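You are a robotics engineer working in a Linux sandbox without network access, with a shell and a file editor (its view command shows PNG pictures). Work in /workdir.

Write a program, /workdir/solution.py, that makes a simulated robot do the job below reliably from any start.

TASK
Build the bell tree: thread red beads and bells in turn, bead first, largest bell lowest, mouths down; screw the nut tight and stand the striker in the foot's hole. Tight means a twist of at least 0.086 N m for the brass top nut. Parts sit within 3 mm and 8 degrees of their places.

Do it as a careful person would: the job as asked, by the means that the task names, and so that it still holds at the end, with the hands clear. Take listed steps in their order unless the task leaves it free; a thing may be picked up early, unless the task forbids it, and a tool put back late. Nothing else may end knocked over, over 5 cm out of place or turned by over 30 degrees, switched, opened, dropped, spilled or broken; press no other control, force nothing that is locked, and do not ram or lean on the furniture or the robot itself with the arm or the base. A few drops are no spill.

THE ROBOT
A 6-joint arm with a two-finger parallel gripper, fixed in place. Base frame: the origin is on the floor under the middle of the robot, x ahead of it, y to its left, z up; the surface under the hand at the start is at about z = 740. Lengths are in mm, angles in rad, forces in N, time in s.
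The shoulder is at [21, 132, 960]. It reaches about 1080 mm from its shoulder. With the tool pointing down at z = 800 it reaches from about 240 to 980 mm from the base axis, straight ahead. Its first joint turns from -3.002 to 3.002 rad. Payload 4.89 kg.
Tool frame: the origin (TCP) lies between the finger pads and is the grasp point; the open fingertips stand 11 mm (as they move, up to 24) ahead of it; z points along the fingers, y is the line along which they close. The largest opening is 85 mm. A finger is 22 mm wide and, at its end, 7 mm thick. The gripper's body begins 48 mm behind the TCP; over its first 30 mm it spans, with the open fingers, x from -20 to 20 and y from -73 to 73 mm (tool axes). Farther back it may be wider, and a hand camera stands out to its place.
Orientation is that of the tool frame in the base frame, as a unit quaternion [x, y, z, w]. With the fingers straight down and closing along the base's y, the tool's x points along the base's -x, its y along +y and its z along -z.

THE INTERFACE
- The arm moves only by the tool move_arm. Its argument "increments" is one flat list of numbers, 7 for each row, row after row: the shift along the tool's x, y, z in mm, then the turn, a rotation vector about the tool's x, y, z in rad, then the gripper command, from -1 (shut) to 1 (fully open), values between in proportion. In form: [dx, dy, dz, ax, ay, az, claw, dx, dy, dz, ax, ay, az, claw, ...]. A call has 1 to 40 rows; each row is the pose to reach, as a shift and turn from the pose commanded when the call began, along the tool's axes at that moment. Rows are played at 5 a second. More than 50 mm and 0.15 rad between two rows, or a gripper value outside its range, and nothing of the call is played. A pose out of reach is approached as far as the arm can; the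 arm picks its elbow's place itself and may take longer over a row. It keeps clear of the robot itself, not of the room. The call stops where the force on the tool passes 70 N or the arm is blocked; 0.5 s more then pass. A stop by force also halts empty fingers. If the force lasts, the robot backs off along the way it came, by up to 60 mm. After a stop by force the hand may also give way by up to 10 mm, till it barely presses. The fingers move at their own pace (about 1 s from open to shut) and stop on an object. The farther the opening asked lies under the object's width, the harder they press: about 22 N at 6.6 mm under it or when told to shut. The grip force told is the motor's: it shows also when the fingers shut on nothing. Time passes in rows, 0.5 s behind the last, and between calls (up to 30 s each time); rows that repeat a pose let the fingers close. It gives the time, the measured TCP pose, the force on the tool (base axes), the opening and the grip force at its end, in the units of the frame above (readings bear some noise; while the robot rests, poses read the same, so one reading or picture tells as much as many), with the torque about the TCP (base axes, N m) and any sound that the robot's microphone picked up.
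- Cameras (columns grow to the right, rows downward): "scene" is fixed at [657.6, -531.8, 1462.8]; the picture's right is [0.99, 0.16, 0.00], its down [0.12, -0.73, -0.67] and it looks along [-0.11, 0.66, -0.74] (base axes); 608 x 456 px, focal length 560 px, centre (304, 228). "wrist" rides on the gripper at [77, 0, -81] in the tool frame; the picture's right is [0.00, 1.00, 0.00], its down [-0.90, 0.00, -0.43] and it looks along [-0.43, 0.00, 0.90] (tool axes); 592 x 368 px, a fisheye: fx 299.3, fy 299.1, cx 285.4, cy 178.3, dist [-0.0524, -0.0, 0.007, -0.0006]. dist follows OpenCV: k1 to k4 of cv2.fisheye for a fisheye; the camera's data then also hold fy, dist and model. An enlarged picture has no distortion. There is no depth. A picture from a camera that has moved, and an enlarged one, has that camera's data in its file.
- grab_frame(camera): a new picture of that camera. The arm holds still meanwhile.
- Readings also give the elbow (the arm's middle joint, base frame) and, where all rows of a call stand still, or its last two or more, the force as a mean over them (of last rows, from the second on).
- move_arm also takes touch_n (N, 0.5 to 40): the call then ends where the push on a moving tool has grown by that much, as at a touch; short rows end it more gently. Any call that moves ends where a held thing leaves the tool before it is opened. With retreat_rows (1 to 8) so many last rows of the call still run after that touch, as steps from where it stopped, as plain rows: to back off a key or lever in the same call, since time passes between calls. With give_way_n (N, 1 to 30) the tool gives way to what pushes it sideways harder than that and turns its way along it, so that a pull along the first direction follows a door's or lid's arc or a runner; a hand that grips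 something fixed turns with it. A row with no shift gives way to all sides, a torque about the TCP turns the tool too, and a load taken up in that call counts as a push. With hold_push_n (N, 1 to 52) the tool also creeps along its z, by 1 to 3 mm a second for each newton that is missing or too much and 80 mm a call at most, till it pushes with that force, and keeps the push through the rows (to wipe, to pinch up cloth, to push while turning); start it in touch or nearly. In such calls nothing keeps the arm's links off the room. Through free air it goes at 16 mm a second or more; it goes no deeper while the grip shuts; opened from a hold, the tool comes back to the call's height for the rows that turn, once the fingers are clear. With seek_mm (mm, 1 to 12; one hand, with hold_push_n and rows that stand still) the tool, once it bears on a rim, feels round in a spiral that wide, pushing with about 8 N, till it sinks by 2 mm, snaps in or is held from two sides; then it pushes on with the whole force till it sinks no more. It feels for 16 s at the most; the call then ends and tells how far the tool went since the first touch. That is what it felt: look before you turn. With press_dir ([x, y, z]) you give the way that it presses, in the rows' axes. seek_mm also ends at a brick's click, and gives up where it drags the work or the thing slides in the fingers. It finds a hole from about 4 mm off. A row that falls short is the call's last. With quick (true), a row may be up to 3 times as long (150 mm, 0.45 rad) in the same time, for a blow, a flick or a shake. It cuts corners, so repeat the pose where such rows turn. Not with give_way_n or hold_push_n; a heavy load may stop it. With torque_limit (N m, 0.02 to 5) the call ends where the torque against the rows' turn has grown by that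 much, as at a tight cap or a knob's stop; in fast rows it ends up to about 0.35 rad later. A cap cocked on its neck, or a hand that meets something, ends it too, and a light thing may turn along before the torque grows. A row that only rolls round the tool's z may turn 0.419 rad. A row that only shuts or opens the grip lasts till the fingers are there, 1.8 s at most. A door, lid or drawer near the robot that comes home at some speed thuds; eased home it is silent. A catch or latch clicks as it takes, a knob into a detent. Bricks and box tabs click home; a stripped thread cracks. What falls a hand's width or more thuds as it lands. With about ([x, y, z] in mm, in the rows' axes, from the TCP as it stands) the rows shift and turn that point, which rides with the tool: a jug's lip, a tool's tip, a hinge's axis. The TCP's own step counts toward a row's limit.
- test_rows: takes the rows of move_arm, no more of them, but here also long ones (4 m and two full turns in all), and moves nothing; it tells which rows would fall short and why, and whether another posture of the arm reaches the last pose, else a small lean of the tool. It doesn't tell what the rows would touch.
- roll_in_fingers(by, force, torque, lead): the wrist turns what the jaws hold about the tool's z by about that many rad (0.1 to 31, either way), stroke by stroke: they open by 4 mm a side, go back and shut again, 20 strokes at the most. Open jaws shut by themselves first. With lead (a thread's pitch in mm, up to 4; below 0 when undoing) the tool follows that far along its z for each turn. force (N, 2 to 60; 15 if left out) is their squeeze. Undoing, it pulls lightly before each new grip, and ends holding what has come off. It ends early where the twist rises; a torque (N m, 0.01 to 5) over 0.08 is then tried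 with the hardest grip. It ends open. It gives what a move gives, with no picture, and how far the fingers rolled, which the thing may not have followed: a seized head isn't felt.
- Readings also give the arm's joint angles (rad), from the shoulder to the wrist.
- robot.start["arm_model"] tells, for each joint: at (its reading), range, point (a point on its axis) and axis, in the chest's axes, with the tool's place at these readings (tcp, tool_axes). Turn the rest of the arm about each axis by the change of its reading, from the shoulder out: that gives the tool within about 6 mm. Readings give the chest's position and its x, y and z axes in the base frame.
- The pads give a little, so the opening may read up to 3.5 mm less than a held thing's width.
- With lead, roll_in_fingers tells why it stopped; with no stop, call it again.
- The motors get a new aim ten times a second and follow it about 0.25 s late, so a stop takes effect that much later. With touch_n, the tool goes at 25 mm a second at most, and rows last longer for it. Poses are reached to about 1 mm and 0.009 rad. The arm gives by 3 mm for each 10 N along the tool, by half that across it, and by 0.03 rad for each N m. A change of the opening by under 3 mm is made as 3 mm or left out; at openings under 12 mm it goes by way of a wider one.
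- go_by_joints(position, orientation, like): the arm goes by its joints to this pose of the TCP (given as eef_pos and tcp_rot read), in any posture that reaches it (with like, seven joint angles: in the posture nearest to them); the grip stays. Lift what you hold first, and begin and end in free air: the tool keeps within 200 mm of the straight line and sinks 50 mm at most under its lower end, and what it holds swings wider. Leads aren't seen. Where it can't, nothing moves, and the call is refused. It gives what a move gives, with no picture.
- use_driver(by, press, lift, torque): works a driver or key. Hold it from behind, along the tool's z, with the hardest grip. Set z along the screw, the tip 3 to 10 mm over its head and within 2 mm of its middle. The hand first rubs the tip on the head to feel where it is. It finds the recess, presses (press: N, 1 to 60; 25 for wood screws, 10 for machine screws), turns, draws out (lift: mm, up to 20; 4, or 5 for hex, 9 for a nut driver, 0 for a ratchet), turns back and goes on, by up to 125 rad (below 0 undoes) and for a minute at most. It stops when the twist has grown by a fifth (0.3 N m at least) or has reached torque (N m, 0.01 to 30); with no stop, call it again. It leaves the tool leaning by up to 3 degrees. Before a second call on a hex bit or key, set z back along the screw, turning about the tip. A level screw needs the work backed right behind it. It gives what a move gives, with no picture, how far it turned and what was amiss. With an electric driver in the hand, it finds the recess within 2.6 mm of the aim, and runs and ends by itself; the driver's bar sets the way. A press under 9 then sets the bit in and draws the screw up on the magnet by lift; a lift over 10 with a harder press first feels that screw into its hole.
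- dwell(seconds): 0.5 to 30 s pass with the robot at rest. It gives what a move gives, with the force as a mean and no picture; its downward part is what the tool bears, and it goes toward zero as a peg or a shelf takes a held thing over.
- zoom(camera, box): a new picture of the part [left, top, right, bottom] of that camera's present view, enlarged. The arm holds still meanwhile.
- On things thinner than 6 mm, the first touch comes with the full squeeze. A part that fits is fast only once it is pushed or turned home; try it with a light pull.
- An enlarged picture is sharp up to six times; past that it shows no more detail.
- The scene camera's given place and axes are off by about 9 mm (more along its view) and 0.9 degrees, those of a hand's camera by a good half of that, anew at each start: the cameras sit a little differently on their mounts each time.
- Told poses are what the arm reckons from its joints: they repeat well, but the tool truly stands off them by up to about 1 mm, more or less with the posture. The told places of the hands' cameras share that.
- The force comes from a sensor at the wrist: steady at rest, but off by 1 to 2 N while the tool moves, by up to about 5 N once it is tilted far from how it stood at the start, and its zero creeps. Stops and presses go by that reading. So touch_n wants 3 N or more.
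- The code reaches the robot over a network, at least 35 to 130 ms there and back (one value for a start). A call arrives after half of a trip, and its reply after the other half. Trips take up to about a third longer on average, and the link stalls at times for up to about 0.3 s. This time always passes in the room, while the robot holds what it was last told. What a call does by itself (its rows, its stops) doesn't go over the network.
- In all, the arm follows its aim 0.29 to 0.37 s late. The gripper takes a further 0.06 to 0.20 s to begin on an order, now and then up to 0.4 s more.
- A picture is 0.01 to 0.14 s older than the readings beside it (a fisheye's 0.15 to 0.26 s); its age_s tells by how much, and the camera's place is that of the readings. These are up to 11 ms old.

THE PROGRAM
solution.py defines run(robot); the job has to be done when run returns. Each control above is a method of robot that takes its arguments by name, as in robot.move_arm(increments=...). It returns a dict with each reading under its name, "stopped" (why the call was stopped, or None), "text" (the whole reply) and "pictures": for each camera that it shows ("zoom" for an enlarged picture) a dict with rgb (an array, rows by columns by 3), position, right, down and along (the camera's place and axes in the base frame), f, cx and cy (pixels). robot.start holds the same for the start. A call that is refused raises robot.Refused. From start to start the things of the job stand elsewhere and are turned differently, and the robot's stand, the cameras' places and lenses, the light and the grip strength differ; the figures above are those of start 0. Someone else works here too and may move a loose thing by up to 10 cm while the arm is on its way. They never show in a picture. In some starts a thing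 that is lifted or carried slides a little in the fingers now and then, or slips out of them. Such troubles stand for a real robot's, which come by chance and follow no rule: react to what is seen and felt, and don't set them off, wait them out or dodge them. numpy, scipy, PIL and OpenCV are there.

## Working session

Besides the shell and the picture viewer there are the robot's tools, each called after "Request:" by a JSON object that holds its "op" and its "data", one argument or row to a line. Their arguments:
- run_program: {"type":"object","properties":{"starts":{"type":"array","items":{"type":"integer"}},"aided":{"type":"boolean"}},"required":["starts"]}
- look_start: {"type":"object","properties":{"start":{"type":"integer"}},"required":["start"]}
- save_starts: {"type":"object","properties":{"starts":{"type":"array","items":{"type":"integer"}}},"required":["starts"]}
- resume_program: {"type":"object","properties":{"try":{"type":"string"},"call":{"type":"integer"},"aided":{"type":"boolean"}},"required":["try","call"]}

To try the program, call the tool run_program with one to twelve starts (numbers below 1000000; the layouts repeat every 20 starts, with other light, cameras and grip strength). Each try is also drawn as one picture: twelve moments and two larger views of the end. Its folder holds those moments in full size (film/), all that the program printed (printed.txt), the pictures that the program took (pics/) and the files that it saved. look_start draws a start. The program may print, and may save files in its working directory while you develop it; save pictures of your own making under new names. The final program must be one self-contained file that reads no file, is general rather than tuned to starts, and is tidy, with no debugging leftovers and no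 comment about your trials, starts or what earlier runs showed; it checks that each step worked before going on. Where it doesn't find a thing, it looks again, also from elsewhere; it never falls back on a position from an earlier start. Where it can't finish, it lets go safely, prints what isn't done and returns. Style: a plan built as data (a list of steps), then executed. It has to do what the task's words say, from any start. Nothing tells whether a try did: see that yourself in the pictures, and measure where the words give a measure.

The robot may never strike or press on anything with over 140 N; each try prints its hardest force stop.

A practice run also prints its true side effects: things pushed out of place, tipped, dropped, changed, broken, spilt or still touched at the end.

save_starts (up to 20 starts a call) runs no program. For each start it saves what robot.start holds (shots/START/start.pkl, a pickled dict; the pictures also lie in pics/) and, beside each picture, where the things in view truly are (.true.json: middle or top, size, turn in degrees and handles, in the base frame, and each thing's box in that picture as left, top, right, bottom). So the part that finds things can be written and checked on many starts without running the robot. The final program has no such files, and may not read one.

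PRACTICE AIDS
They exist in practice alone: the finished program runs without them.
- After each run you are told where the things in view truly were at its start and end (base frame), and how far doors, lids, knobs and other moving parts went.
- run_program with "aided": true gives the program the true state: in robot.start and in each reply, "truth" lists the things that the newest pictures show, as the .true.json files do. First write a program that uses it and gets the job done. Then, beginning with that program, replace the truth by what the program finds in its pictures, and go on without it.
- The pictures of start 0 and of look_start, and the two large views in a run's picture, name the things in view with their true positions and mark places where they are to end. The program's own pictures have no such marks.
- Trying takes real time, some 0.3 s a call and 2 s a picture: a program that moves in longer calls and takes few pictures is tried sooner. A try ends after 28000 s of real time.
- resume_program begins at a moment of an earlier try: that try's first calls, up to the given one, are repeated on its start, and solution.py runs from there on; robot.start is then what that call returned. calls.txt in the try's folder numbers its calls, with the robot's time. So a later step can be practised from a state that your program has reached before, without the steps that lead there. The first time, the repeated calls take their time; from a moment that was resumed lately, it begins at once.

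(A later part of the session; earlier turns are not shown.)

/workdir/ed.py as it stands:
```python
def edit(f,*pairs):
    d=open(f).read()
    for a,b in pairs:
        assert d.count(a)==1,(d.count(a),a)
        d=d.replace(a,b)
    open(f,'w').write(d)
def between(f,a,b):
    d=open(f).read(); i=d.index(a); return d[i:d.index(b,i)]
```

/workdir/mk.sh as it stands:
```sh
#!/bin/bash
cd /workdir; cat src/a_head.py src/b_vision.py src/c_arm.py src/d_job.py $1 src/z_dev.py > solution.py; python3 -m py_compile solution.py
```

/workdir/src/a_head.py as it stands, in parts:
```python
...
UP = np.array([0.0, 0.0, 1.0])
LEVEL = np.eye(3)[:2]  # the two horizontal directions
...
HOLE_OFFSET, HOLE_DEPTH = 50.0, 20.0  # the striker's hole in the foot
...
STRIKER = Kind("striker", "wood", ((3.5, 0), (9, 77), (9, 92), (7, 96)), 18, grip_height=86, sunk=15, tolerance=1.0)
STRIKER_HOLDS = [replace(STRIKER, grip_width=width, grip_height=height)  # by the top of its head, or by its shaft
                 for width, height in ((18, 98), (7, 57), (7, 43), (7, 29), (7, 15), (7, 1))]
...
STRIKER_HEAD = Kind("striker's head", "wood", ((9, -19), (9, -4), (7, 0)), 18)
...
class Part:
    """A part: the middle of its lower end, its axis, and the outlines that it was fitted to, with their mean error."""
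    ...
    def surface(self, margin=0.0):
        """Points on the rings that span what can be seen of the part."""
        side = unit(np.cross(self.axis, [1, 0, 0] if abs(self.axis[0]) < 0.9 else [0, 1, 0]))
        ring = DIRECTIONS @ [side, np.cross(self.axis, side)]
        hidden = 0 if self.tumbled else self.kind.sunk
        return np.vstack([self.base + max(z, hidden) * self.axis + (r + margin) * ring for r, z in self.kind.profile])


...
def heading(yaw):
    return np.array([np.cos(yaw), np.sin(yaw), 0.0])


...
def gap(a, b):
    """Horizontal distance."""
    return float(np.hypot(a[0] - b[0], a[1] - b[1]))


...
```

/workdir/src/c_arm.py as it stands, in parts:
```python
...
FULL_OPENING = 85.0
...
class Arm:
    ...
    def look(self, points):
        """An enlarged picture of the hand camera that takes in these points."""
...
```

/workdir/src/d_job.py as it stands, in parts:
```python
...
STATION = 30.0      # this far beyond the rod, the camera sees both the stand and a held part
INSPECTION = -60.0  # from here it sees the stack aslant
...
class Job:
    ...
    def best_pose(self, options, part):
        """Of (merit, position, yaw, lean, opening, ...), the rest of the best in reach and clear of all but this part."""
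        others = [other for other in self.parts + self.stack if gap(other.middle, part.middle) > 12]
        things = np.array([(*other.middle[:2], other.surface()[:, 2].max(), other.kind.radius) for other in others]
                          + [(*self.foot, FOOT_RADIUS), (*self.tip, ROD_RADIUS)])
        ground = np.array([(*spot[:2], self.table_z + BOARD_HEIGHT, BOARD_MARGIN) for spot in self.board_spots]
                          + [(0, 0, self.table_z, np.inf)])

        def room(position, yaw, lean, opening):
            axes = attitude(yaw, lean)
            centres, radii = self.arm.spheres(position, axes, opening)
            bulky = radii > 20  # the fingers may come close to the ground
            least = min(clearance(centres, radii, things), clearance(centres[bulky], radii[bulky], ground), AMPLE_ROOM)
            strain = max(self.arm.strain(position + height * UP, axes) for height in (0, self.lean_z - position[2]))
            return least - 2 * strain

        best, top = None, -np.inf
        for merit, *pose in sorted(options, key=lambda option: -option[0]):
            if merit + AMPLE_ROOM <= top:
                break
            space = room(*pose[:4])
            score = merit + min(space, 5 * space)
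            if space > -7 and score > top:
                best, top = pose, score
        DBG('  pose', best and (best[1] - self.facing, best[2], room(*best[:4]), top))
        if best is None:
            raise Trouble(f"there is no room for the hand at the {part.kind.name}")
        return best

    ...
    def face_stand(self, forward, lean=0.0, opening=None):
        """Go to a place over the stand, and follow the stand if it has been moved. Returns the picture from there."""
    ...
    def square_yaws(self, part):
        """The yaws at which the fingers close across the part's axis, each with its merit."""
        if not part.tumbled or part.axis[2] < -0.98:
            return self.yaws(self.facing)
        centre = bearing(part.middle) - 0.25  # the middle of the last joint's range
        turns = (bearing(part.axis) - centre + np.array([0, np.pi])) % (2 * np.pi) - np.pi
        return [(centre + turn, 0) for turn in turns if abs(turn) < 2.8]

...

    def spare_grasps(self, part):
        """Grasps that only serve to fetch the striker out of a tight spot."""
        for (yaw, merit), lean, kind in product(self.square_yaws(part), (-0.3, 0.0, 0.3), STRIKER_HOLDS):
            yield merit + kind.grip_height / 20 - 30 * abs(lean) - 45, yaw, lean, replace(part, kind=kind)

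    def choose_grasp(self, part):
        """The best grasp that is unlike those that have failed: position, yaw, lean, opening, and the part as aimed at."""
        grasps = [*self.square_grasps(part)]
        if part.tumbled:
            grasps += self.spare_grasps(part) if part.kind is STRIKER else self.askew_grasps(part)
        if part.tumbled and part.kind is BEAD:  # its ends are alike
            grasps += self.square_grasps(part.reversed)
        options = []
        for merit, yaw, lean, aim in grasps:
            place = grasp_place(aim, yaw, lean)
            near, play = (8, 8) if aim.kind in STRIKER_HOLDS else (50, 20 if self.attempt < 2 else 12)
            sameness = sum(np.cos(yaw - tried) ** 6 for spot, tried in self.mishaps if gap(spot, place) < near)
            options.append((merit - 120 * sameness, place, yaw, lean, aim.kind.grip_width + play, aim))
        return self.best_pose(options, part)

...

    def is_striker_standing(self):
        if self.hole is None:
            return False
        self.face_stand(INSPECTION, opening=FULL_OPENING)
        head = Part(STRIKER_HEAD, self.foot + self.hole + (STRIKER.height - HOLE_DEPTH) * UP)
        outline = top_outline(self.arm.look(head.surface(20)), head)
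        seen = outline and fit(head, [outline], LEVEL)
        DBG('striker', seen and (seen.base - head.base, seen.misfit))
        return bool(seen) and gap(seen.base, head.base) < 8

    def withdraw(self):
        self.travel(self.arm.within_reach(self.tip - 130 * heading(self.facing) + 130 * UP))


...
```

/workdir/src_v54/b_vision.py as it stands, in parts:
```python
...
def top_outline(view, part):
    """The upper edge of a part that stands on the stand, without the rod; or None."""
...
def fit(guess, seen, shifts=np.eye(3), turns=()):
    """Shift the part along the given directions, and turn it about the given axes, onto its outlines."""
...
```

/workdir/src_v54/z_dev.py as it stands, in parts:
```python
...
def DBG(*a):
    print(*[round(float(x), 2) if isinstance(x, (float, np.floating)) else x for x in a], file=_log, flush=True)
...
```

```bash
cd /workdir && cat src/b_vision.py
```

```text
# ---------------------------------------------------------------- pictures

COLOURS = {"red": (-25, 12, 0.36), "wood": (10, 31, 0.2), "brass": (30, 62, 0.42)}  # hue from, to; least saturation


def white_balance(rgb):
    """Channel gains that turn the picture's bright, nearly grey surfaces grey."""
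    pixels = cv2.GaussianBlur(rgb, (0, 0), 1.5)[::2, ::2].reshape(-1, 3) + 1.0
    pixels = pixels[(pixels.max(1) < 245) & (pixels.mean(1) >= np.median(pixels.mean(1)))]
    tints = np.log(pixels[:, [0, 2]] / pixels[:, [1]])
    tints = tints[(tints.sum(1) > -0.33) & (np.abs(tints).max(1) < 0.4)]
    if len(tints) < 100:
        return np.ones(3)
    tint = np.median(tints, 0)
    for reach in (0.15, 0.1, 0.1):
        near = tints[np.linalg.norm(tints - tint, axis=1) < reach]
        tint = np.median(near, 0) if len(near) else tint
    return np.exp([-tint[0], 0, -tint[1]])


class View:
    """A picture with its camera. The mount error is a shift and a turn along the camera's axes."""

    def __init__(self, picture, gains=(1, 1, 1), mount_error=np.zeros(6)):
        self.picture, self.gains = picture, gains
        axes = np.column_stack([picture["right"], picture["down"], picture["along"]])
        self.origin = picture["position"] + axes @ mount_error[:3]
        self.axes = axes @ Rotation.from_rotvec(mount_error[3:]).as_matrix()
        self.focal = picture["f"]
        self.centre = np.array([picture["cx"], picture["cy"]])
        self.size = np.array(picture["rgb"].shape[1::-1])

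    @cached_property
    def hsv(self):
        smooth = cv2.GaussianBlur(self.picture["rgb"].astype(np.float32), (0, 0), 0.8)
        return cv2.cvtColor(smooth * np.float32(self.gains) / 255, cv2.COLOR_RGB2HSV)

    def pixel(self, points):
        local = (np.asarray(points, float) - self.origin) @ self.axes
        if self.picture.get("model") == "fisheye":
            off = np.linalg.norm(local[..., :2], axis=-1, keepdims=True) + 1e-9
            angle = np.arctan2(off, local[..., 2:])
            bent = angle * np.polyval([*self.picture["dist"][::-1], 1], angle ** 2)
            return self.centre + self.focal * local[..., :2] * bent / off
        return self.centre + self.focal * local[..., :2] / np.maximum(local[..., 2:], 1e-6)

    def point(self, pixels, z):
        """Where the rays of pixels in an undistorted picture meet the height z."""
        slope = (np.asarray(pixels, float) - self.centre) / self.focal
        ray = np.concatenate([slope, np.ones_like(slope[..., :1])], -1) @ self.axes.T
        return self.origin + ray * (z - self.origin[2]) / np.minimum(ray[..., 2:], -1e-6)

    def scale(self, point):
        """Pixels per mm at a point."""
        return self.focal / max((point - self.origin) @ self.axes[:, 2], 1.0)

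    def shows(self, points):
        pixels = self.pixel(points)
        return bool(np.all((pixels > 0) & (pixels < self.size - 1)))

    def sample(self, image, points):
        """The image's values at a two-dimensional array of points."""
        return cv2.remap(image, self.pixel(points).astype(np.float32), None, cv2.INTER_LINEAR)

    def mask(self, colour):
        low, high, saturation = COLOURS[colour]
        hue = (self.hsv[..., 0] + 180) % 360 - 180
        return ((hue > low) & (hue < high) & (self.hsv[..., 1] > saturation) & (self.hsv[..., 2] > 0.05)).astype(np.uint8)


class Outline:
    """How far a blob reaches in each direction of its picture, leaving out sides that are cut off."""

    def __init__(self, view, blob, cut):
        self.view = view
        contours = cv2.findContours(blob.astype(np.uint8), cv2.RETR_EXTERNAL, cv2.CHAIN_APPROX_NONE)[0]
        edge = max(contours, key=len)[:, 0]
        self.middle = cv2.minEnclosingCircle(edge)[0]
        reach = edge @ DIRECTIONS.T
        at_cut = cut[edge[:, 1], edge[:, 0]] | np.any((edge < 2) | (edge > view.size - 3), axis=1)
        free = ~at_cut[reach.argmax(0)]
        self.directions, self.reach = DIRECTIONS[free], reach.max(0)[free] + 0.5

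    def facing(self, direction, cosine, least):
        """Keep the side that faces a direction of the picture. None if fewer than least directions are left."""
        keep = self.directions @ direction > cosine
        self.directions, self.reach = self.directions[keep], self.reach[keep]
        return self if keep.sum() >= least else None

    def errors(self, part):
        """By how many mm the part would reach beyond the blob."""
        reach = (self.view.pixel(part.surface()) @ self.directions.T).max(0)
        return (reach - self.reach) / self.view.scale(part.middle)


def disc(radius):
    return cv2.getStructuringElement(cv2.MORPH_ELLIPSE, (2 * max(int(radius), 1) + 1,) * 2)


def grown(mask, radius):
    return cv2.dilate(mask.astype(np.uint8), disc(radius)) > 0


def filled(mask, scale):
    """The mask without specks, and with its bores and highlights filled in."""
    mask = cv2.morphologyEx(mask, cv2.MORPH_OPEN, disc(0.3 * scale))
    mask = cv2.morphologyEx(mask, cv2.MORPH_CLOSE, disc(0.8 * scale))
    contours = cv2.findContours(mask, cv2.RETR_EXTERNAL, cv2.CHAIN_APPROX_SIMPLE)[0]
    return cv2.drawContours(np.zeros_like(mask), contours, -1, 1, cv2.FILLED)


def with_glints(view, mask):
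    """The mask with the white glints that bite into its blobs."""
    hulls = np.zeros_like(mask)
    for contour in cv2.findContours(mask, cv2.RETR_EXTERNAL, cv2.CHAIN_APPROX_SIMPLE)[0]:
        cv2.fillConvexPoly(hulls, cv2.convexHull(contour), 1)
    return mask | (hulls & (view.hsv[..., 2] > max(0.88 * view.hsv[..., 2].max(), 0.75)))


def outlines(view, colour, scale, least_radius=5.5):
    """The outlines of the round blobs of a colour; blobs that run together are split."""
    mask = filled(view.mask(colour), scale)
    mask = filled(with_glints(view, mask), scale) if colour == "brass" else mask
    labels = cv2.connectedComponents(mask)[1]
    depth = cv2.distanceTransform(mask, cv2.DIST_L2, 5)
    rows, columns = np.indices(mask.shape)
    cores = []
    while depth.max() > least_radius * scale and len(cores) < 40:
        row, column = np.unravel_index(depth.argmax(), depth.shape)
        beyond = np.hypot(rows - row, columns - column) - depth[row, column]
        cores.append((labels[row, column], beyond, depth[row, column]))
        depth[(beyond < 0.6 * depth + 1) & (labels == labels[row, column])] = 0
    found = []
    for label, beyond, radius in cores:
        whole = labels == label
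        blob = whole.copy() if colour == "wood" else whole & (beyond < 1.1 * radius)
        for other_label, other, _ in cores:
            if other_label == label and other is not beyond:
                blob &= beyond < other
        found.append(Outline(view, blob, grown(whole & ~blob, 2)))
    return [outline for outline in found if len(outline.reach) >= 20]


def blob_at(mask, view, part):
    """The blob of the mask that covers the part's place best, or None."""
    labels = cv2.connectedComponents(mask)[1]
    place = cv2.fillConvexPoly(np.zeros_like(mask), cv2.convexHull(view.pixel(part.surface()).astype(np.int32)), 1)
    covered = labels[(place > 0) & (labels > 0)]
    return labels == np.bincount(covered).argmax() if len(covered) > 0.15 * place.sum() else None


def offsets(view, point, direction):
    """How many mm each pixel lies from a point: across a direction, and along it. Also that direction in the picture."""
    along = unit(view.pixel(point + direction) - view.pixel(point))
    offset = (np.dstack(np.indices(view.size[::-1])[::-1]) - view.pixel(point)) / view.scale(point)
    return np.abs(offset @ [along[1], -along[0]]), offset @ along, along


def held_outline(view, part):
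    """The near and far edges of a part between the fingers, whose pads take on its colour; or None."""
    scale = view.scale(part.middle)
    lane = offsets(view, part.middle, view.axes[:, 1])[0] < 0.62 * part.kind.radius
    blob = blob_at(filled(view.mask(part.kind.colour) * lane, scale), view, part)
    if blob is None:
        return None
    outline = Outline(view, blob, grown(~lane, 0.1 * part.kind.radius * scale))
    return outline if len(outline.reach) >= 6 else None


def top_outline(view, part):
    """The upper edge of a part that stands on the stand, without the rod; or None."""
    scale = view.scale(part.middle)
    across, along, upward = offsets(view, part.middle, UP)
    lane = (across < part.kind.radius + 6) & (along < part.kind.radius + part.kind.height)
    mask = filled(view.mask(part.kind.colour) * lane, scale)
    if part.kind.colour == "brass":
        mask = cv2.morphologyEx(mask, cv2.MORPH_OPEN, disc((ROD_RADIUS + 1) * scale))
    blob = blob_at(mask, view, part)
    return None if blob is None else Outline(view, blob, grown(~lane, 2)).facing(upward, 0.7, least=5)


def end_outline(view, colour, end, outward):
    """The outline of the free end of a thin shaft, or None."""
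    labels = cv2.connectedComponents(filled(view.mask(colour), view.scale(end)))[1]
    across, along, ahead = offsets(view, end, outward)
    lane = (across < 10) & (np.abs(along) < 14)
    shaft = labels[lane & (along < -8) & (labels > 0)]
    if not len(shaft):
        return None
    whole = labels == np.bincount(shaft).argmax()
    blob = whole & lane & (along > along[whole & lane].max() - 6)
    return Outline(view, blob, grown(whole & ~lane, 2)).facing(ahead, -0.01, least=20)


def fit(guess, seen, shifts=np.eye(3), turns=()):
    """Shift the part along the given directions, and turn it about the given axes, onto its outlines."""
    shifts, turns = np.reshape(shifts, (-1, 3)), np.reshape(turns, (-1, 3))

    def posed(x):
        axis = Rotation.from_rotvec(x[len(shifts):] @ turns / 10).apply(guess.axis)
        return Part(guess.kind, guess.middle + x[:len(shifts)] @ shifts - axis * guess.kind.height / 2, axis)

    def errors(x):
        part = posed(x)
        return np.concatenate([outline.errors(part) for outline in seen])

    x = least_squares(errors, np.zeros(len(shifts) + len(turns)), method="lm", max_nfev=60).x
    result = least_squares(errors, x, loss="cauchy", f_scale=0.4, max_nfev=20)
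    part = posed(result.x)
    part.seen, part.misfit = tuple(seen), float(np.abs(result.fun).mean())
    return part


def fit_any_pose(kind, middle, seen):
    """The pose, however tumbled, in which a part fits these outlines best; the worst of them is left out."""
    fits = []
    for tilt, count in ((0, 1), (0.6, 5), (1.57, 6), (2.6, 4)):
        for axis in circle(np.cos(tilt) * UP, np.sin(tilt), count):
            across = np.linalg.svd([axis])[2][1:]
            fits.append((fit(Part(kind, middle - axis * kind.height / 2, axis), seen, turns=across), across))
    best, across = min(fits, key=lambda pair: pair[0].misfit)
    return fit(best, sorted(seen, key=lambda outline: np.abs(outline.errors(best)).mean())[:-1], turns=across)


def find_rod(view, foot_z, around, reach):
    """The place, ahead of the robot and in its reach, where a thin upright brass line stands on speckled stone; or None."""
    steps = np.arange(-reach, reach, 2.5)
    places = np.dstack([*np.meshgrid(around[0] + steps, around[1] + steps), np.full((len(steps),) * 2, foot_z)])
    brass = cv2.GaussianBlur(view.mask("brass").astype(np.float32), (0, 0), 0.8)
    aside = np.cross(places - view.origin, UP)
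    aside *= 11 / (np.linalg.norm(aside, axis=2, keepdims=True) + 1e-6)
    score = 0
    heights = np.linspace(3, ROD_LENGTH - 3, 24)
    for height in heights:
        line = places + height * UP
        flanks = (view.sample(brass, line + aside) + view.sample(brass, line - aside)) / 2
        score = score + (view.sample(brass, line) - flanks) / len(heights)
    grey = cv2.cvtColor(view.picture["rgb"], cv2.COLOR_RGB2GRAY).astype(np.float32) + 5
    speckle = cv2.blur(np.abs(grey / cv2.GaussianBlur(grey, (0, 0), 2) - 1), (3, 3))
    speckled = (view.sample(speckle, places) > 0.04).astype(np.float32)
    kernel = disc(FOOT_RADIUS / 2.5).astype(np.float32)
    score *= cv2.filter2D(speckled, -1, kernel / kernel.sum())
    score *= (places[..., 0] > 100) & (np.abs(np.hypot(places[..., 0], places[..., 1]) - 650) < 330)
    best = np.unravel_index(score.argmax(), score.shape)
    return places[best] if score[best] > 0.15 else None


def speckles(view, foot, reach, resolution=2.5):
    """Places and descriptors of the speckles in the plane of the foot's top."""
    steps = np.arange(-reach - 10, reach + 10, 1 / resolution)
    x, y = np.meshgrid(steps, steps)
    grey = cv2.cvtColor(view.picture["rgb"], cv2.COLOR_RGB2GRAY)
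    plan = cv2.normalize(view.sample(grey, foot + np.dstack([x, y, 0 * x])), None, 0, 255, cv2.NORM_MINMAX)
    points, descriptors = cv2.SIFT_create(1500).detectAndCompute(plan, (np.hypot(x, y) < reach).astype(np.uint8))
    places = [[*((np.array(point.pt) - 0.25) / resolution + steps[0]), 0] for point in points]
    return foot + np.reshape(places, (-1, 3)), descriptors


def match_speckles(first, second):
    """The places of the speckles that both sets have in common, or None."""
    if min(len(first[0]), len(second[0])) < 30:
        return None
    pairs = [(a.queryIdx, a.trainIdx) for a, b in cv2.BFMatcher().knnMatch(first[1], second[1], k=2)
             if a.distance < 0.8 * b.distance]
    if len(pairs) < 30:
        return None
    a, b = first[0][[i for i, _ in pairs]], second[0][[j for _, j in pairs]]
    agree = cv2.estimateAffine2D(a[:, :2].copy(), b[:, :2].copy(), ransacReprojThreshold=0.6)[1][:, 0] > 0
    return (a[agree], b[agree]) if agree.sum() >= 30 else None


def calibrate(pictures, gains, foot):
    """The hand camera's mount error and the foot's height, from several pictures of the stand.

    Also gives the largest disagreement between the pictures in mm; None if the stand isn't seen.
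    """
    views = [View(picture, gains) for picture in pictures]
    marks = [speckles(view, foot, FOOT_RADIUS - 5) for view in views]
    matches = [match_speckles(marks[0], other) for other in marks[1:]]
    if any(match is None for match in matches):
        return None
    pixels = [(views[0].pixel(a[::len(a) // 30]), view.pixel(b[::len(b) // 30]))
              for view, (a, b) in zip(views[1:], matches)]

    def errors(x):
        fixed = [View(picture, gains, x[:6]) for picture in pictures]
        apart = [(fixed[0].point(a, x[6]) - view.point(b, x[6]))[:, :2] for view, (a, b) in zip(fixed[1:], pixels)]
        shifts = np.array([np.zeros(2)] + [d.mean(0) for d in apart])
        scatter = np.concatenate([d - d.mean(0) for d in apart])
        return np.concatenate([(shifts - shifts.mean(0)).ravel(), 0.4 * scatter.ravel(), x[:3] / 50])

    x = least_squares(errors, [0, 0, 0, 0, 0, 0, foot[2]], x_scale=[1, 1, 1, 0.01, 0.01, 0.01, 1]).x
    return x[:6], x[6], float(np.abs(errors(x)[:2 * len(views)]).max())
```

```bash
cd /workdir && cat src/c_arm.py src/z_dev.py; ls runs | tail -30
```

```text
# ---------------------------------------------------------------- the arm

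FULL_OPENING = 85.0
PALM = 48.0        # from the TCP back to the gripper's body
FINGER_WIDTH = 22.0
WRIST_LINKS = (242.0, 100.0, 127.0)  # from the TCP back to the forearm's end
WRIST_OFFSET = 134.0  # the wrist passes this far to the left of the first joint's axis
WRIST_RADIUS = 65.0
ARM_LINK = 408.0      # about the length of the upper arm, and of the forearm
ARM_REACH = (180.0, 790.0)  # from the shoulder to the forearm's end
BASE_BERTH = 250.0    # the TCP keeps this far from the first joint's axis
LEANS = np.linspace(-1.3, 0.9, 23)  # beyond these, the wrist or the camera comes down on the table


class Trouble(Exception):
    """A step didn't work."""


def attitude(yaw, lean=0.0):
    """The tool's axes, fingers down, facing along yaw with the camera behind; lean tips the wrist backward."""
    return (Rotation.from_euler("z", yaw) * Rotation.from_quat([0, 1, 0, 0]) * Rotation.from_euler("y", -lean)).as_matrix()


def upright_lean(axis):
    """The lean at which an axis, given in tool coordinates, points straight up."""
    return float(np.arctan2(-axis[0], -axis[2]))


def is_askew(axis):
    """Whether an axis, given in tool coordinates, is one that no lean brings upright."""
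    return abs(axis[1]) > 0.25


def finger_reach(width):
    """How far the fingertips stand ahead of the TCP; they swing on 57 mm links."""
    return 11 + 57 * (np.sqrt(1 - (width / 114 - 0.108) ** 2) - 0.771)


def hand_spheres(opening):
    """Spheres (x, y, z, radius) in tool coordinates that enclose the fingers, the gripper and its fittings."""
    half = opening / 2
    finger = [(-6, half + 4, finger_reach(opening) - 5, 6), (6, half + 4, finger_reach(opening) - 5, 6),
              (0, half + 12, -15, 15), (0, 50, -55, 22)]
    front_box = [(-47, 8, -99, 21), (-47, 8, -112, 21)]
    body = [(0, 0, -90, 42), (0, 0, -125, 42), (0, 0, -160, 43), (0, 0, -190, 45)]
    camera = [(75, 0, -95, 22)]
    return np.array([(x, side * y, z, radius) for x, y, z, radius in finger + front_box for side in (1, -1)] + body + camera)


def clearance(centres, radii, columns):
    """The least distance between spheres and upright columns (x, y, top, radius)."""
    apart = centres[:, None] - columns[:, :3]
    beside = np.hypot(apart[..., 0], apart[..., 1]) - columns[:, 3]
    return (np.hypot(np.maximum(beside, 0), np.maximum(apart[..., 2], 0)).min(1) - radii).min()


class Arm:
    """Moves the tool in base coordinates, and takes pictures with the hand camera."""

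    def __init__(self, robot):
        self.robot, self.reading = robot, robot.start
        self.shoulder = np.add(robot.start["chest position"], robot.start["arm_model"]["point"][0])
        self.opening = min(self.width, FULL_OPENING)
        self.held = None  # the part in the fingers, in tool coordinates
        self.settled = True
        self.adopt_measured()
        picture = robot.start["pictures"]["wrist"]
        self.lens = dict(picture, position=self.axes.T @ (picture["position"] - self.position),
                         **{key: self.axes.T @ picture[key] for key in ("right", "down", "along")})
        self.gains = white_balance(picture["rgb"])
        self.mount_error = np.zeros(6)

    @property
    def position(self):
        return np.array(self.reading["eef_pos"], float)

    @property
    def axes(self):
        return Rotation.from_quat(self.reading["tcp_rot"]).as_matrix()

    @property
    def width(self):
        return self.reading["width"]

    @property
    def gripping(self):
        return self.width > 3 and self.reading["finger_force"] > 5

    @property
    def held_lean(self):
        return upright_lean(self.held.axis)

    def to_tool(self, part):
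        return Part(part.kind, (part.base - self.position) @ self.axes, part.axis @ self.axes)

    def from_tool(self, part):
        return Part(part.kind, self.position + self.axes @ part.base, self.axes @ part.axis)

    def wrist_joints(self, position, axes):
        """Where the wrist's three joints are at a pose of the tool."""
        last = position - WRIST_LINKS[0] * axes[:, 2]
        left = heading(bearing(last - self.shoulder) + np.arccos(WRIST_OFFSET / max(gap(last, self.shoulder), WRIST_OFFSET)))
        middle = last - WRIST_LINKS[1] * unit(np.cross(axes[:, 2], left))
        return np.array([last, middle, middle - WRIST_LINKS[2] * left])

    def spheres(self, position, axes, opening):
        """The centres and radii of spheres that enclose the hand, the wrist and the forearm at a pose."""
        hand, wrist = hand_spheres(opening), self.wrist_joints(position, axes)
        half = (wrist[2] - self.shoulder) / 2
        rise = np.sqrt(max(ARM_LINK ** 2 - half @ half, 0))
        elbow = self.shoulder + half + rise * unit(np.cross(half, np.cross(UP, half)))
        centres = np.vstack([position + hand[:, :3] @ axes.T, wrist[:2], np.linspace(wrist[2], elbow, 6)])
        return centres, np.r_[hand[:, 3], [WRIST_RADIUS] * 8]

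    def strain(self, position, axes):
        """About how many mm a pose lies outside those that the arm takes with ease."""
        _, middle, end = self.wrist_joints(position, axes)
        stretch = np.linalg.norm(end - self.shoulder)
        # Pointing far to the right, the hand meets the forearm; far to the left, the wrist locks.
        sideways = axes[:, 2] @ unit(middle - end)
        return max(abs(stretch - np.clip(stretch, *ARM_REACH)), BASE_BERTH - gap(position, self.shoulder),
                   WRIST_LINKS[0] * max(-0.66 - sideways, sideways - 0.9))

    def within_reach(self, position):
        """The nearest place at the same height that the upright hand reaches."""
        height = position[2] + WRIST_LINKS[0] - self.shoulder[2]
        farthest = np.hypot(np.sqrt(ARM_REACH[1] ** 2 - height ** 2) + WRIST_LINKS[1], WRIST_OFFSET)
        radius = np.clip(gap(position, self.shoulder), BASE_BERTH, farthest)
        return level(self.shoulder + radius * heading(bearing(position - self.shoulder)), position[2])

    def adopt_measured(self):
        """Take the measured pose as the commanded one."""
        self.goal = self.aim = self.position
        self.aim_axes = self.axes
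        joints = self.reading["joint angles"]
        yaw = np.arctan2(-self.axes[0, 1], self.axes[1, 1])
        self.yaw = yaw + 2 * np.pi * np.round((joints[0] - joints[-1] - yaw) / (2 * np.pi))
        self.lean = np.arctan2(self.axes[:, 2] @ heading(yaw), -self.axes[2, 2])

    def move(self, position=None, yaw=None, lean=None, opening=None, step=40.0, pause=0, **options):
        """Go straight to a pose in rows of at most step mm. Returns why the move was stopped, or None."""
        goal = self.goal if position is None else np.asarray(position, float)
        yaw, lean = self.yaw if yaw is None else yaw, self.lean if lean is None else lean
        self.opening = self.opening if opening is None else float(np.clip(opening, 0, FULL_OPENING))
        count = int(max(1, np.ceil(np.linalg.norm(goal - self.aim) / step),
                        np.ceil(np.hypot(yaw - self.yaw, lean - self.lean) / 0.12)))
        shares = [*np.arange(1, count + 1) / count, *[1.0] * pause]
        start = np.array([*self.aim, self.yaw, self.lean])
        poses = [start + share * (np.array([*goal, yaw, lean]) - start) for share in shares]
        stopped = None
        while poses and not stopped:
            stopped, poses = self.play(poses[:40], options), poses[40:]
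            self.check_hold()
        return stopped

    def check_hold(self):
        if self.held and not self.gripping:
            DBG('grip doubtful', self.width, self.reading["finger_force"])
            self.settle()
            if not self.gripping:
                raise Trouble(f"the {self.held.kind.name} slipped out of the fingers")

    def play(self, poses, options):
        """One call's rows; keeps track of the commanded pose, from which the next rows count."""
        rows = []
        for pose in poses:
            turn = Rotation.from_matrix(self.aim_axes.T @ attitude(*pose[3:])).as_rotvec()
            rows += [*(self.aim_axes.T @ (pose[:3] - self.aim)), *turn, 2 * self.opening / FULL_OPENING - 1]
        self.reading = self.robot.move_arm(increments=[float(x) for x in rows], **options)
        self.settled = False
        stopped, start, end = self.reading["stopped"], self.aim, poses[-1][:3]
        if stopped and "row's line" in stopped and np.linalg.norm(end - start) > 1:
            along = unit(end - start)
            self.goal = self.aim = start + along * ((self.position - start) @ along)
        elif stopped or "hold_push_n" in options:
            self.adopt_measured()
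        else:
            self.goal = self.aim = end
            self.yaw, self.lean = poses[-1][3:]
            self.aim_axes = attitude(self.yaw, self.lean)
            if not options and np.linalg.norm(end - start) > 10:
                # In free air, what is left of the error is made up for in the next moves.
                error = self.position - end
                self.aim = end + error * (0.3 if np.linalg.norm(error) < 1.5 else 0.8)
                twist = Rotation.from_matrix(self.axes @ self.aim_axes.T).as_rotvec()
                self.aim_axes = Rotation.from_rotvec(0.3 * twist).as_matrix() @ self.aim_axes
        return stopped

    def go(self, position=None, **how):
        """A move through free air."""
        stopped = self.move(position, **how)
        if stopped:
            raise Trouble(f"a move was {stopped}")
        if np.linalg.norm(self.position - self.goal) > 8:
            self.adopt_measured()
            raise Trouble("a pose was out of reach")

    def lower(self, z, step, force):
        """Go straight down to z, or until the tool touches. Returns whether it touched."""
        return bool(self.move(level(self.goal, z), step=step, touch_n=force))

    def press_down(self, force, position=None, **how):
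        """Bear down with a steady force, on the spot or on the way to a position."""
        self.move(position, hold_push_n=force, press_dir=(-UP @ self.aim_axes).tolist(), **how)

    def grip(self, opening):
        self.move(opening=opening, pause=2)

    def release(self):
        self.held = None
        self.grip(self.width + 16)

    def roll(self, by, **options):
        """Turn a nut in the fingers. Returns why the turning was stopped, or None."""
        self.reading = self.robot.roll_in_fingers(by=by, lead=float(np.sign(by)) * THREAD_PITCH, **options)
        self.opening, self.settled = self.width, False
        self.adopt_measured()
        return self.reading["stopped"]

    def settle(self):
        if not self.settled:
            self.reading, self.settled = self.robot.dwell(seconds=0.5), True

    def look(self, points):
        """An enlarged picture of the hand camera that takes in these points."""
        self.settle()
        lens = View(self.lens, mount_error=self.mount_error)
        pixels = lens.pixel((np.asarray(points) - self.position) @ self.axes)
        side = float(np.clip(np.ptp(pixels, axis=0).max() + 8, 70, lens.size.min()))
        corner = np.clip((pixels.min(0) + pixels.max(0) - side) / 2, 0, lens.size - side)
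        box = [int(v) for v in (*corner, *(corner + side))]
        return View(self.robot.zoom(camera="wrist", box=box)["pictures"]["zoom"], self.gains, self.mount_error)


# ---- development wrapper (not part of the final program)
import pickle as _pickle
np.set_printoptions(precision=2, suppress=True, linewidth=250)
_log = open('dbg.txt', 'w')
_calls = []
def DBG(*a):
    print(*[round(float(x), 2) if isinstance(x, (float, np.floating)) else x for x in a], file=_log, flush=True)
class _Spy:
    def __init__(s, robot):
        s._r = robot; s.start = robot.start; s.Refused = robot.Refused; s.n = 0; s.last = robot.start; s.known = []
        _calls.append(('start', {}, s._slim(robot.start)))
    def _slim(s, r):
        r = dict(r)
        r['pictures'] = {k: dict(p, rgb=cv2.imencode('.jpg', p['rgb'][..., ::-1], [cv2.IMWRITE_JPEG_QUALITY, 97, cv2.IMWRITE_JPEG_SAMPLING_FACTOR, cv2.IMWRITE_JPEG_SAMPLING_FACTOR_444])[1]) for k, p in r.get('pictures', {}).items()}
        return r
    def __getattr__(s, name):
        def call(**kw):
            r = getattr(s._r, name)(**kw); s.n += 1
            _calls.append((name, kw, s._slim(r)))
            if 'eef_pos' in r:
                extra = [x for x in r['text'].split('\n') if x.startswith(('heard', 'stopped', 'the tool went', 'fingers rolled', 'strokes'))]
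                DBG(f'      #{s.n}', name[:5], r['t'], r['eef_pos'], 'F', r['contact_force'], 'Mz', r['moment'][2], 'w', r['width'], r['finger_force'], {k: v for k, v in kw.items() if k != 'increments'} or '', '!!' if extra else '', *extra)
            else:
                DBG(f'      #{s.n}', name)
            if 'eef_pos' in r: s.last = r
            for t in r.get('truth', []):
                c = np.array(t['centre']); pos = np.array(s.last['eef_pos']); ax = Rotation.from_quat(s.last['tcp_rot']).as_matrix()
                if s.last['finger_force'] > 10 and s.last['width'] > 5 and np.linalg.norm(c - pos) < (70 if 'striker' in t['name'] else 32) and 'stand' not in t['name'] and 'board' not in t['name']:
                    DBG('    TRUE held', t['name'], (c - pos) @ ax + [0, 0, 48 if 'striker' in t['name'] else 9 if 'nut' in t['name'] else 10], 'tilt', t['tilt'])
                elif not any(n == t['name'] and np.linalg.norm(c - p) < 2.5 for n, p in s.known):
                    if any(n == t['name'] for n, p in s.known) and s.n > 30: DBG('    TRUE new', t['name'], c, 'tilt', t['tilt'])
                    s.known.append((t['name'], c))
            return r
        return call
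_run = run
def run(robot):
    try:
        _run(_Spy(robot))
    finally:
        _pickle.dump(_calls, open('calls.pkl', 'wb'))
031_start104
031_start105
031_start106
031_start107
031_start108
031_start109
031_start110
031_start111
032_start112
032_start113
032_start114
032_start115
032_start116
032_start117
032_start118
032_start119
032_start120
032_start121
032_start122
032_start123
033_start113
034_start113
035_start91
035_start92
035_start93
035_start94
035_start95
035_start96
036_start93
037_start94
```

```bash
cd /workdir && cat > tmp.py <<'EOF'
from ed import *
f='src/d_job.py'
old=between(f,"    def is_striker_standing(self):","    def withdraw(self):")
new='''    def sees_striker(self, forward):
        """Whether the striker's head is seen over the hole from a place over the stand."""
        self.face_stand(forward, opening=FULL_OPENING)
        head = Part(STRIKER_HEAD, self.foot + self.hole + (STRIKER.height - HOLE_DEPTH) * UP)
        outline = top_outline(self.arm.look(head.surface(20)), head)
        seen = outline and fit(head, [outline], LEVEL)
        DBG('striker', forward, seen and (seen.base - head.base, seen.misfit))
        return bool(seen) and gap(seen.base, head.base) < 8

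    def is_striker_standing(self):
        """It takes two pictures to tell, as a lying striker's head may line up with its place in one."""
        return self.hole is not None and all(self.sees_striker(forward) for forward in (STATION, INSPECTION))

'''
edit(f,(old,new),("if space > -7 and score > top:","if space > -5.5 and score > top:"))
EOF
python3 tmp.py && python3 mkres.py 035_start94 && ./mk.sh src/y_res.py
grep -h "^hole" runs/0{22,26,27,28,29,30}*/dbg.txt 2>/dev/null | head -3; cat an.py | head -40
```

```text
hole [741.34  22.28 765.98] 0.48 50.14
hole [565.69 -41.37 765.88] 0.47 50.23
hole [726.37 -92.35 766.28] 0.5 50.13
import sys,re,numpy as np
for run in sys.argv[1:]:
    print('#####',run)
    step='';shown=True;ref={};last=''
    def out(l):
        global shown
        if not shown: print(step); shown=True
        print(l[:230])
    for l in open(f'runs/{run}/dbg.txt').read().split('\n'):
        if l.startswith('====='): step=l;shown=False;ref={};continue
        m=re.match(r'\s+#(\d+)',l)
        if m: last=m.group(1)
        m=re.match(r'    TRUE held (.*) \[(.*)\] tilt (\d+)',l)
        if m:
            name=m.group(1)
            if not any(w in step for w in name.split() if w not in('chime','brass','red')) : continue
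            v=np.array([float(x) for x in m.group(2).split()]+[int(m.group(3))/2])
            if name not in ref: ref[name]=v
            elif np.abs(v-ref[name]).max()>1.9: out(f'   #{last} SLID {name} {ref[name][:3]} -> {v[:3]} tilt {m.group(3)}'); ref[name]=v
        elif l.startswith('    TRUE new'):
            v=[float(x) for x in re.search(r'\[(.*)\]',l).group(1).split()]
            if v[2]<772 or 'stand' in l or int(l.split()[-1])>3: out(f'   #{last} '+l.strip())
        elif l.startswith('      #'):
            if '!!' in l and 'thud' not in l and 'calibrate' not in step and 'roll_' not in l: out(re.sub(r'; the commanded.*','',l.strip()).replace('the force on the tool changed by as much as was asked','touch'))
        elif l.startswith(('  look','  free','  width','tip','survey','  held','track','  roll','hole','  ok')):
            if l.startswith('track') and np.abs([float(x) for x in re.search(r'\[(.*?)\]',l).group(1).split()]).max()>1: out(l)
        elif l.strip(): out(l)
```

Request:
{"op": "resume_program", "data": {
  "try": "035_start94",
  "call": 226,
  "aided": true
}}

```text
start 94: the program ran to its end; ended at 659 s after 222 calls; force stops 0; side effects: none; picture: runs/038_start94/film.png
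truly, at the start (base frame, mm): bell tree stand middle [691.0, 97.0, 838.0], turned -87.0 degrees; red spacer bead middle [695.0, -38.0, 768.0], turned -92.0 degrees; largest chime bell middle [719.0, 345.0, 768.0], turned -92.0 degrees; red spacer bead middle [692.0, -103.0, 768.0], turned -92.0 degrees; large chime bell middle [804.0, 251.0, 768.0], turned -92.0 degrees; red spacer bead middle [690.0, -168.0, 768.0], turned -92.0 degrees; broad chime bell middle [628.0, 258.0, 768.0], turned -92.0 degrees; red spacer bead middle [630.0, -35.0, 768.0], turned -92.0 degrees; narrow chime bell middle [807.0, 341.0, 768.0], turned -92.0 degrees; red spacer bead middle [627.0, -100.0, 768.0], turned -92.0 degrees; little chime bell middle [631.0, 348.0, 768.0], turned -92.0 degrees; red spacer bead middle [625.0, -165.0, 768.0], turned -92.0 degrees; smallest chime bell middle [716.0, 255.0, 768.0], turned -92.0 degrees; wooden striker middle [759.0, -150.0, 791.0], turned -92.0 degrees; brass top nut middle [762.0, -60.0, 767.0], turned -92.0 degrees; bead board middle [692.0, -103.0, 752.0], turned -92.0 degrees
truly, at the end (base frame, mm): bell tree stand middle [691.0, 97.0, 838.0], turned -87.0 degrees; red spacer bead middle [695.0, -38.0, 768.0], turned -92.0 degrees; largest chime bell middle [690.0, 97.0, 776.0], turned -92.0 degrees; red spacer bead middle [692.0, -103.0, 768.0], turned -92.0 degrees; large chime bell middle [690.0, 97.0, 790.0], turned -91.0 degrees; red spacer bead middle [690.0, -168.0, 768.0], turned -92.0 degrees; broad chime bell middle [628.0, 258.0, 768.0], turned -92.0 degrees; red spacer bead middle [630.0, -35.0, 768.0], turned -92.0 degrees; narrow chime bell middle [807.0, 341.0, 768.0], turned -92.0 degrees; red spacer bead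 middle [627.0, -100.0, 768.0], turned -92.0 degrees; little chime bell middle [631.0, 348.0, 768.0], turned -92.0 degrees; red spacer bead middle [625.0, -165.0, 768.0], turned -92.0 degrees; smallest chime bell middle [716.0, 255.0, 768.0], turned -92.0 degrees; wooden striker middle [708.0, 28.0, 747.0], turned -85.0 degrees; brass top nut middle [762.0, -60.0, 767.0], turned -92.0 degrees; bead board middle [692.0, -103.0, 752.0], turned -92.0 degrees
While trying to stand the striker in the foot's hole: the fingers met something.
While trying to stand the striker in the foot's hole: the fingers met something.
While trying to stand the striker in the foot's hole: the fingers met something.
While trying to stand the striker in the foot's hole: the fingers met something.
While trying to stand the striker in the foot's hole: the fingers met something.
While trying to stand the striker in the foot's hole: the fingers met something.
While trying to stand the striker in the foot's hole: the fingers met something.
While trying to stand the striker in the foot's hole: the fingers met something.
False
```

```bash
cd /workdir && grep -v "^      #" runs/038_start94/dbg.txt | cut -c1-200 | head -70; grep "stopped" runs/038_start94/dbg.txt | cut -c1-150 | head -12
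```

```text
survey [679.1   -3.3  757.38] [('bead', [627.0, -102.0, 757.0], 0.14), ('bead', [630.0, -37.0, 757.0], 0.21), ('bead', [693.0, -104.0, 757.0], 0.19), ('bead', [695.0, -39.0, 757.0], 0.17), ('striker',
track [-0.03  0.04  0.  ] 909
hole [693.77  45.73 765.38] 0.47 50.51
examined striker 4 (array([709.45,  27.61, 745.99]), array([0.97, 0.25, 0.05]), np.float64(738.3112769787092), 0.3277132945112941)
examined striker 4 (array([709.4 ,  27.55, 746.29]), array([0.97, 0.25, 0.05]), np.float64(738.642396961345), 0.34494518889795434)
  pose (np.float64(-3.027995547909825), 0.0, np.float64(-1.0792558957529508), np.float64(-45.496279478764755))
TROUBLE the fingers met something
track [0.01 0.05 0.  ] 922
striker 30.0 None
track [-0.09  0.11  0.  ] 890
hole [693.81  46.01 765.38] 0.43 50.4
examined striker 4 (array([709.25,  27.51, 746.42]), array([0.97, 0.25, 0.04]), np.float64(738.720970608806), 0.32730658843882465)
  pose (np.float64(-3.0285399750977393), 0.0, np.float64(-1.1149732376915455), np.float64(-50.52486618845773))
TROUBLE the fingers met something
track [-0.06 -0.24  0.  ] 905
striker 30.0 (array([ 9.48, 10.02,  0.  ]), 0.3583227661233027)
track [-0.03 -0.    0.  ] 917
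hole [693.64  45.84 765.38] 0.44 50.32
examined striker 4 (array([709.26,  27.57, 746.18]), array([0.97, 0.25, 0.05]), np.float64(738.5465178264149), 0.3253750048279918)
  pose (np.float64(-3.0275706203565957), 0.0, np.float64(-1.1302019307020288), np.float64(-165.7500360173584))
TROUBLE the fingers met something
track [0.19 0.28 0.  ] 896
striker 30.0 None
track [0.01 0.01 0.  ] 929
hole [693.78  46.06 765.38] 0.46 50.38
examined striker 4 (array([709.26,  27.58, 746.73]), array([0.97, 0.25, 0.04]), np.float64(738.835805994709), 0.35914557286845805)
  pose (np.float64(-3.027612013481384), 0.0, np.float64(-0.5936398505447364), np.float64(-167.91726331448027))
TROUBLE the fingers met something
track [0.23 0.08 0.  ] 895
striker 30.0 (array([ 9.8 , 10.36,  0.  ]), 0.37707336257305324)
track [-0.03  0.04  0.  ] 946
hole [694.08  46.04 765.38] 0.47 50.52
examined striker 4 (array([709.36,  27.74, 745.9 ]), array([0.97, 0.25, 0.05]), np.float64(738.2700102151059), 0.3294668669287551)
  pose (np.float64(-3.027708738233849), 0.0, np.float64(-1.244301783311812), np.float64(-286.31987207962715))
TROUBLE the fingers met something
track [-0.46 -0.27  0.  ] 915
striker 30.0 (array([ 9.69, 10.6 ,  0.  ]), 0.37665069952556285)
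track [0.02 0.03 0.  ] 936
hole [693.55  45.88 765.38] 0.47 50.43
examined striker 4 (array([709.26,  27.62, 746.51]), array([0.97, 0.25, 0.04]), np.float64(738.765300373093), 0.32894032540236356)
  pose (np.float64(-3.0282063780039192), 0.0, np.float64(-1.0402736765444711), np.float64(-290.1422098458383))
TROUBLE the fingers met something
track [0.15 0.09 0.  ] 905
striker 30.0 (array([ 9.4, 10.4,  0. ]), 0.3699990720000744)
track [-0.01  0.04  0.  ] 941
hole [693.69  45.94 765.38] 0.48 50.5
examined striker 4 (array([709.19,  27.42, 746.55]), array([0.97, 0.24, 0.04]), np.float64(738.8149858992226), 0.33708840576402876)
  pose (np.float64(-3.0356093093483665), 0.0, np.float64(-0.6670231360988765), np.float64(-403.3804041970925))
TROUBLE the fingers met something
track [ 0.18 -0.03  0.  ] 913
striker 30.0 (array([ 9.67, 10.13,  0.  ]), 0.3655950872120825)
track [-0.06 -0.17  0.  ] 906
hole [693.79  45.76 765.38] 0.49 50.48
examined striker 4 (array([709.23,  27.49, 746.55]), array([0.97, 0.25, 0.04]), np.float64(738.8317972179816), 0.35445171403066844)
  pose (np.float64(-3.0275230447818653), 0.0, np.float64(-1.0505545830653844), np.float64(-410.19335534502267))
TROUBLE the fingers met something
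      #38 move_ 357.9 [757.9, 40.2, 788.9] F [-0.1, 0.4, 0.2] Mz -0.01 w 26.5 0.4 {'touch_n': 5} !! stopped in row 8: the force on the tool changed by
      #64 move_ 399.4 [663.5, 14.7, 780.5] F [-0.5, 0.4, 1.8] Mz -0.02 w 14.3 0.0 {'touch_n': 5} !! stopped in row 9: the force on the tool changed by
      #90 move_ 442.7 [757.6, 40.9, 789.3] F [-0.5, 0.6, 1.1] Mz -0.02 w 25.5 0.6 {'touch_n': 5} !! stopped in row 7: the force on the tool changed by
      #116 move_ 486.5 [663.5, 15.4, 781.6] F [-1.2, -1.0, -0.1] Mz -0.01 w 14.3 0.0 {'touch_n': 5} !! stopped in row 9: the force on the tool changed
      #142 move_ 527.9 [758.2, 39.9, 783.3] F [-0.5, 0.2, 1.1] Mz -0.02 w 25.8 0.0 {'touch_n': 5} !! stopped in row 9: the force on the tool changed b
      #168 move_ 571.2 [663.2, 15.2, 781.2] F [-0.9, -1.8, 0.0] Mz -0.02 w 13.9 0.0 {'touch_n': 5} !! stopped in row 9: the force on the tool changed 
      #194 move_ 614.5 [758.1, 39.5, 783.2] F [-0.8, 0.8, 0.9] Mz -0.01 w 26.5 0.1 {'touch_n': 5} !! stopped in row 9: the force on the tool changed b
      #220 move_ 656.1 [663.8, 15.1, 782.0] F [-1.8, -1.7, -0.4] Mz 0.0 w 15.0 0.1 {'touch_n': 5} !! stopped in row 9: the force on the tool changed b
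```

View /workdir/runs/038_start94/film.png

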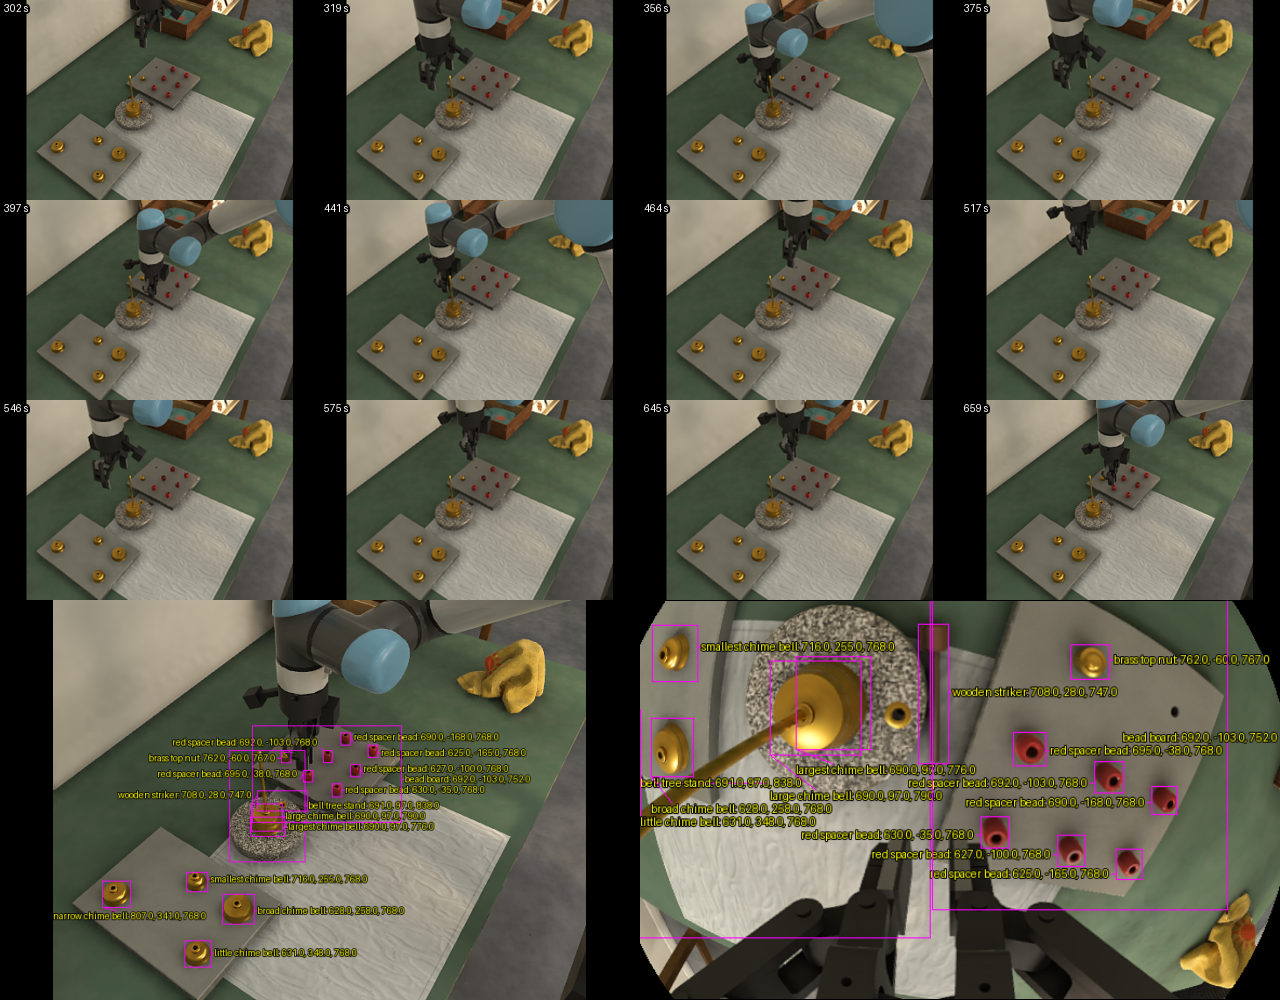

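```bash
cd /workdir && cat > tmp.py <<'EOF'
from ed import *
f='src/d_job.py'
old=between(f,"    def spare_grasps(self, part):","    def choose_grasp(self, part):")
new='''    def spare_grasps(self, part):
        """Grasps that only serve to fetch the striker out of a tight spot; they may keep a little to one side of it."""
        for (yaw, merit), lean, kind, shift in product(self.square_yaws(part), (-0.3, 0, 0.3), STRIKER_HOLDS, (-3, 0, 3)):
            aim = replace(part, kind=kind, base=part.base + shift * heading(yaw + np.pi / 2))
            yield merit + kind.grip_height / 20 - 30 * abs(lean) - abs(shift) - 45, yaw, lean, aim

'''
edit(f,(old,new),("near, play = (8, 8) if","near, play = (2, 8) if"))
EOF
python3 tmp.py && ./mk.sh src/y_res.py
```

```text
(no output)
```

Request:
{"op": "resume_program", "data": {
  "try": "035_start94",
  "call": 226,
  "aided": true
}}

```text
start 94: the program ran to its end; ended at 474 s after 110 calls; force stops 0; side effects: none; picture: runs/039_start94/film.png
truly, at the start (base frame, mm): bell tree stand middle [691.0, 97.0, 838.0], turned -87.0 degrees; red spacer bead middle [695.0, -38.0, 768.0], turned -92.0 degrees; largest chime bell middle [719.0, 345.0, 768.0], turned -92.0 degrees; red spacer bead middle [692.0, -103.0, 768.0], turned -92.0 degrees; large chime bell middle [804.0, 251.0, 768.0], turned -92.0 degrees; red spacer bead middle [690.0, -168.0, 768.0], turned -92.0 degrees; broad chime bell middle [628.0, 258.0, 768.0], turned -92.0 degrees; red spacer bead middle [630.0, -35.0, 768.0], turned -92.0 degrees; narrow chime bell middle [807.0, 341.0, 768.0], turned -92.0 degrees; red spacer bead middle [627.0, -100.0, 768.0], turned -92.0 degrees; little chime bell middle [631.0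, 348.0, 768.0], turned -92.0 degrees; red spacer bead middle [625.0, -165.0, 768.0], turned -92.0 degrees; smallest chime bell middle [716.0, 255.0, 768.0], turned -92.0 degrees; wooden striker middle [759.0, -150.0, 791.0], turned -92.0 degrees; brass top nut middle [762.0, -60.0, 767.0], turned -92.0 degrees; bead board middle [692.0, -103.0, 752.0], turned -92.0 degrees
truly, at the end (base frame, mm): bell tree stand middle [691.0, 97.0, 838.0], turned -87.0 degrees; red spacer bead middle [695.0, -38.0, 768.0], turned -92.0 degrees; largest chime bell middle [690.0, 97.0, 776.0], turned -92.0 degrees; red spacer bead middle [692.0, -103.0, 768.0], turned -92.0 degrees; large chime bell middle [690.0, 97.0, 790.0], turned -91.0 degrees; red spacer bead middle [690.0, -168.0, 768.0], turned -92.0 degrees; broad chime bell middle [628.0, 258.0, 768.0], turned -92.0 degrees; red spacer bead middle [630.0, -35.0, 768.0], turned -92.0 degrees; narrow chime bell middle [807.0, 341.0, 768.0], turned -92.0 degrees; red spacer bead middle [627.0, -100.0, 768.0], turned -92.0 degrees; little chime bell middle [631.0, 348.0, 768.0], turned -92.0 degrees; red spacer bead middle [625.0, -165.0, 768.0], turned -92.0 degrees; smallest chime bell middle [716.0, 255.0, 768.0], turned -92.0 degrees; wooden striker middle [694.0, 47.0, 794.0], turned -71.0 degrees; brass top nut middle [762.0, -60.0, 767.0], turned -92.0 degrees; bead board middle [692.0, -103.0, 752.0], turned -92.0 degrees
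True
```

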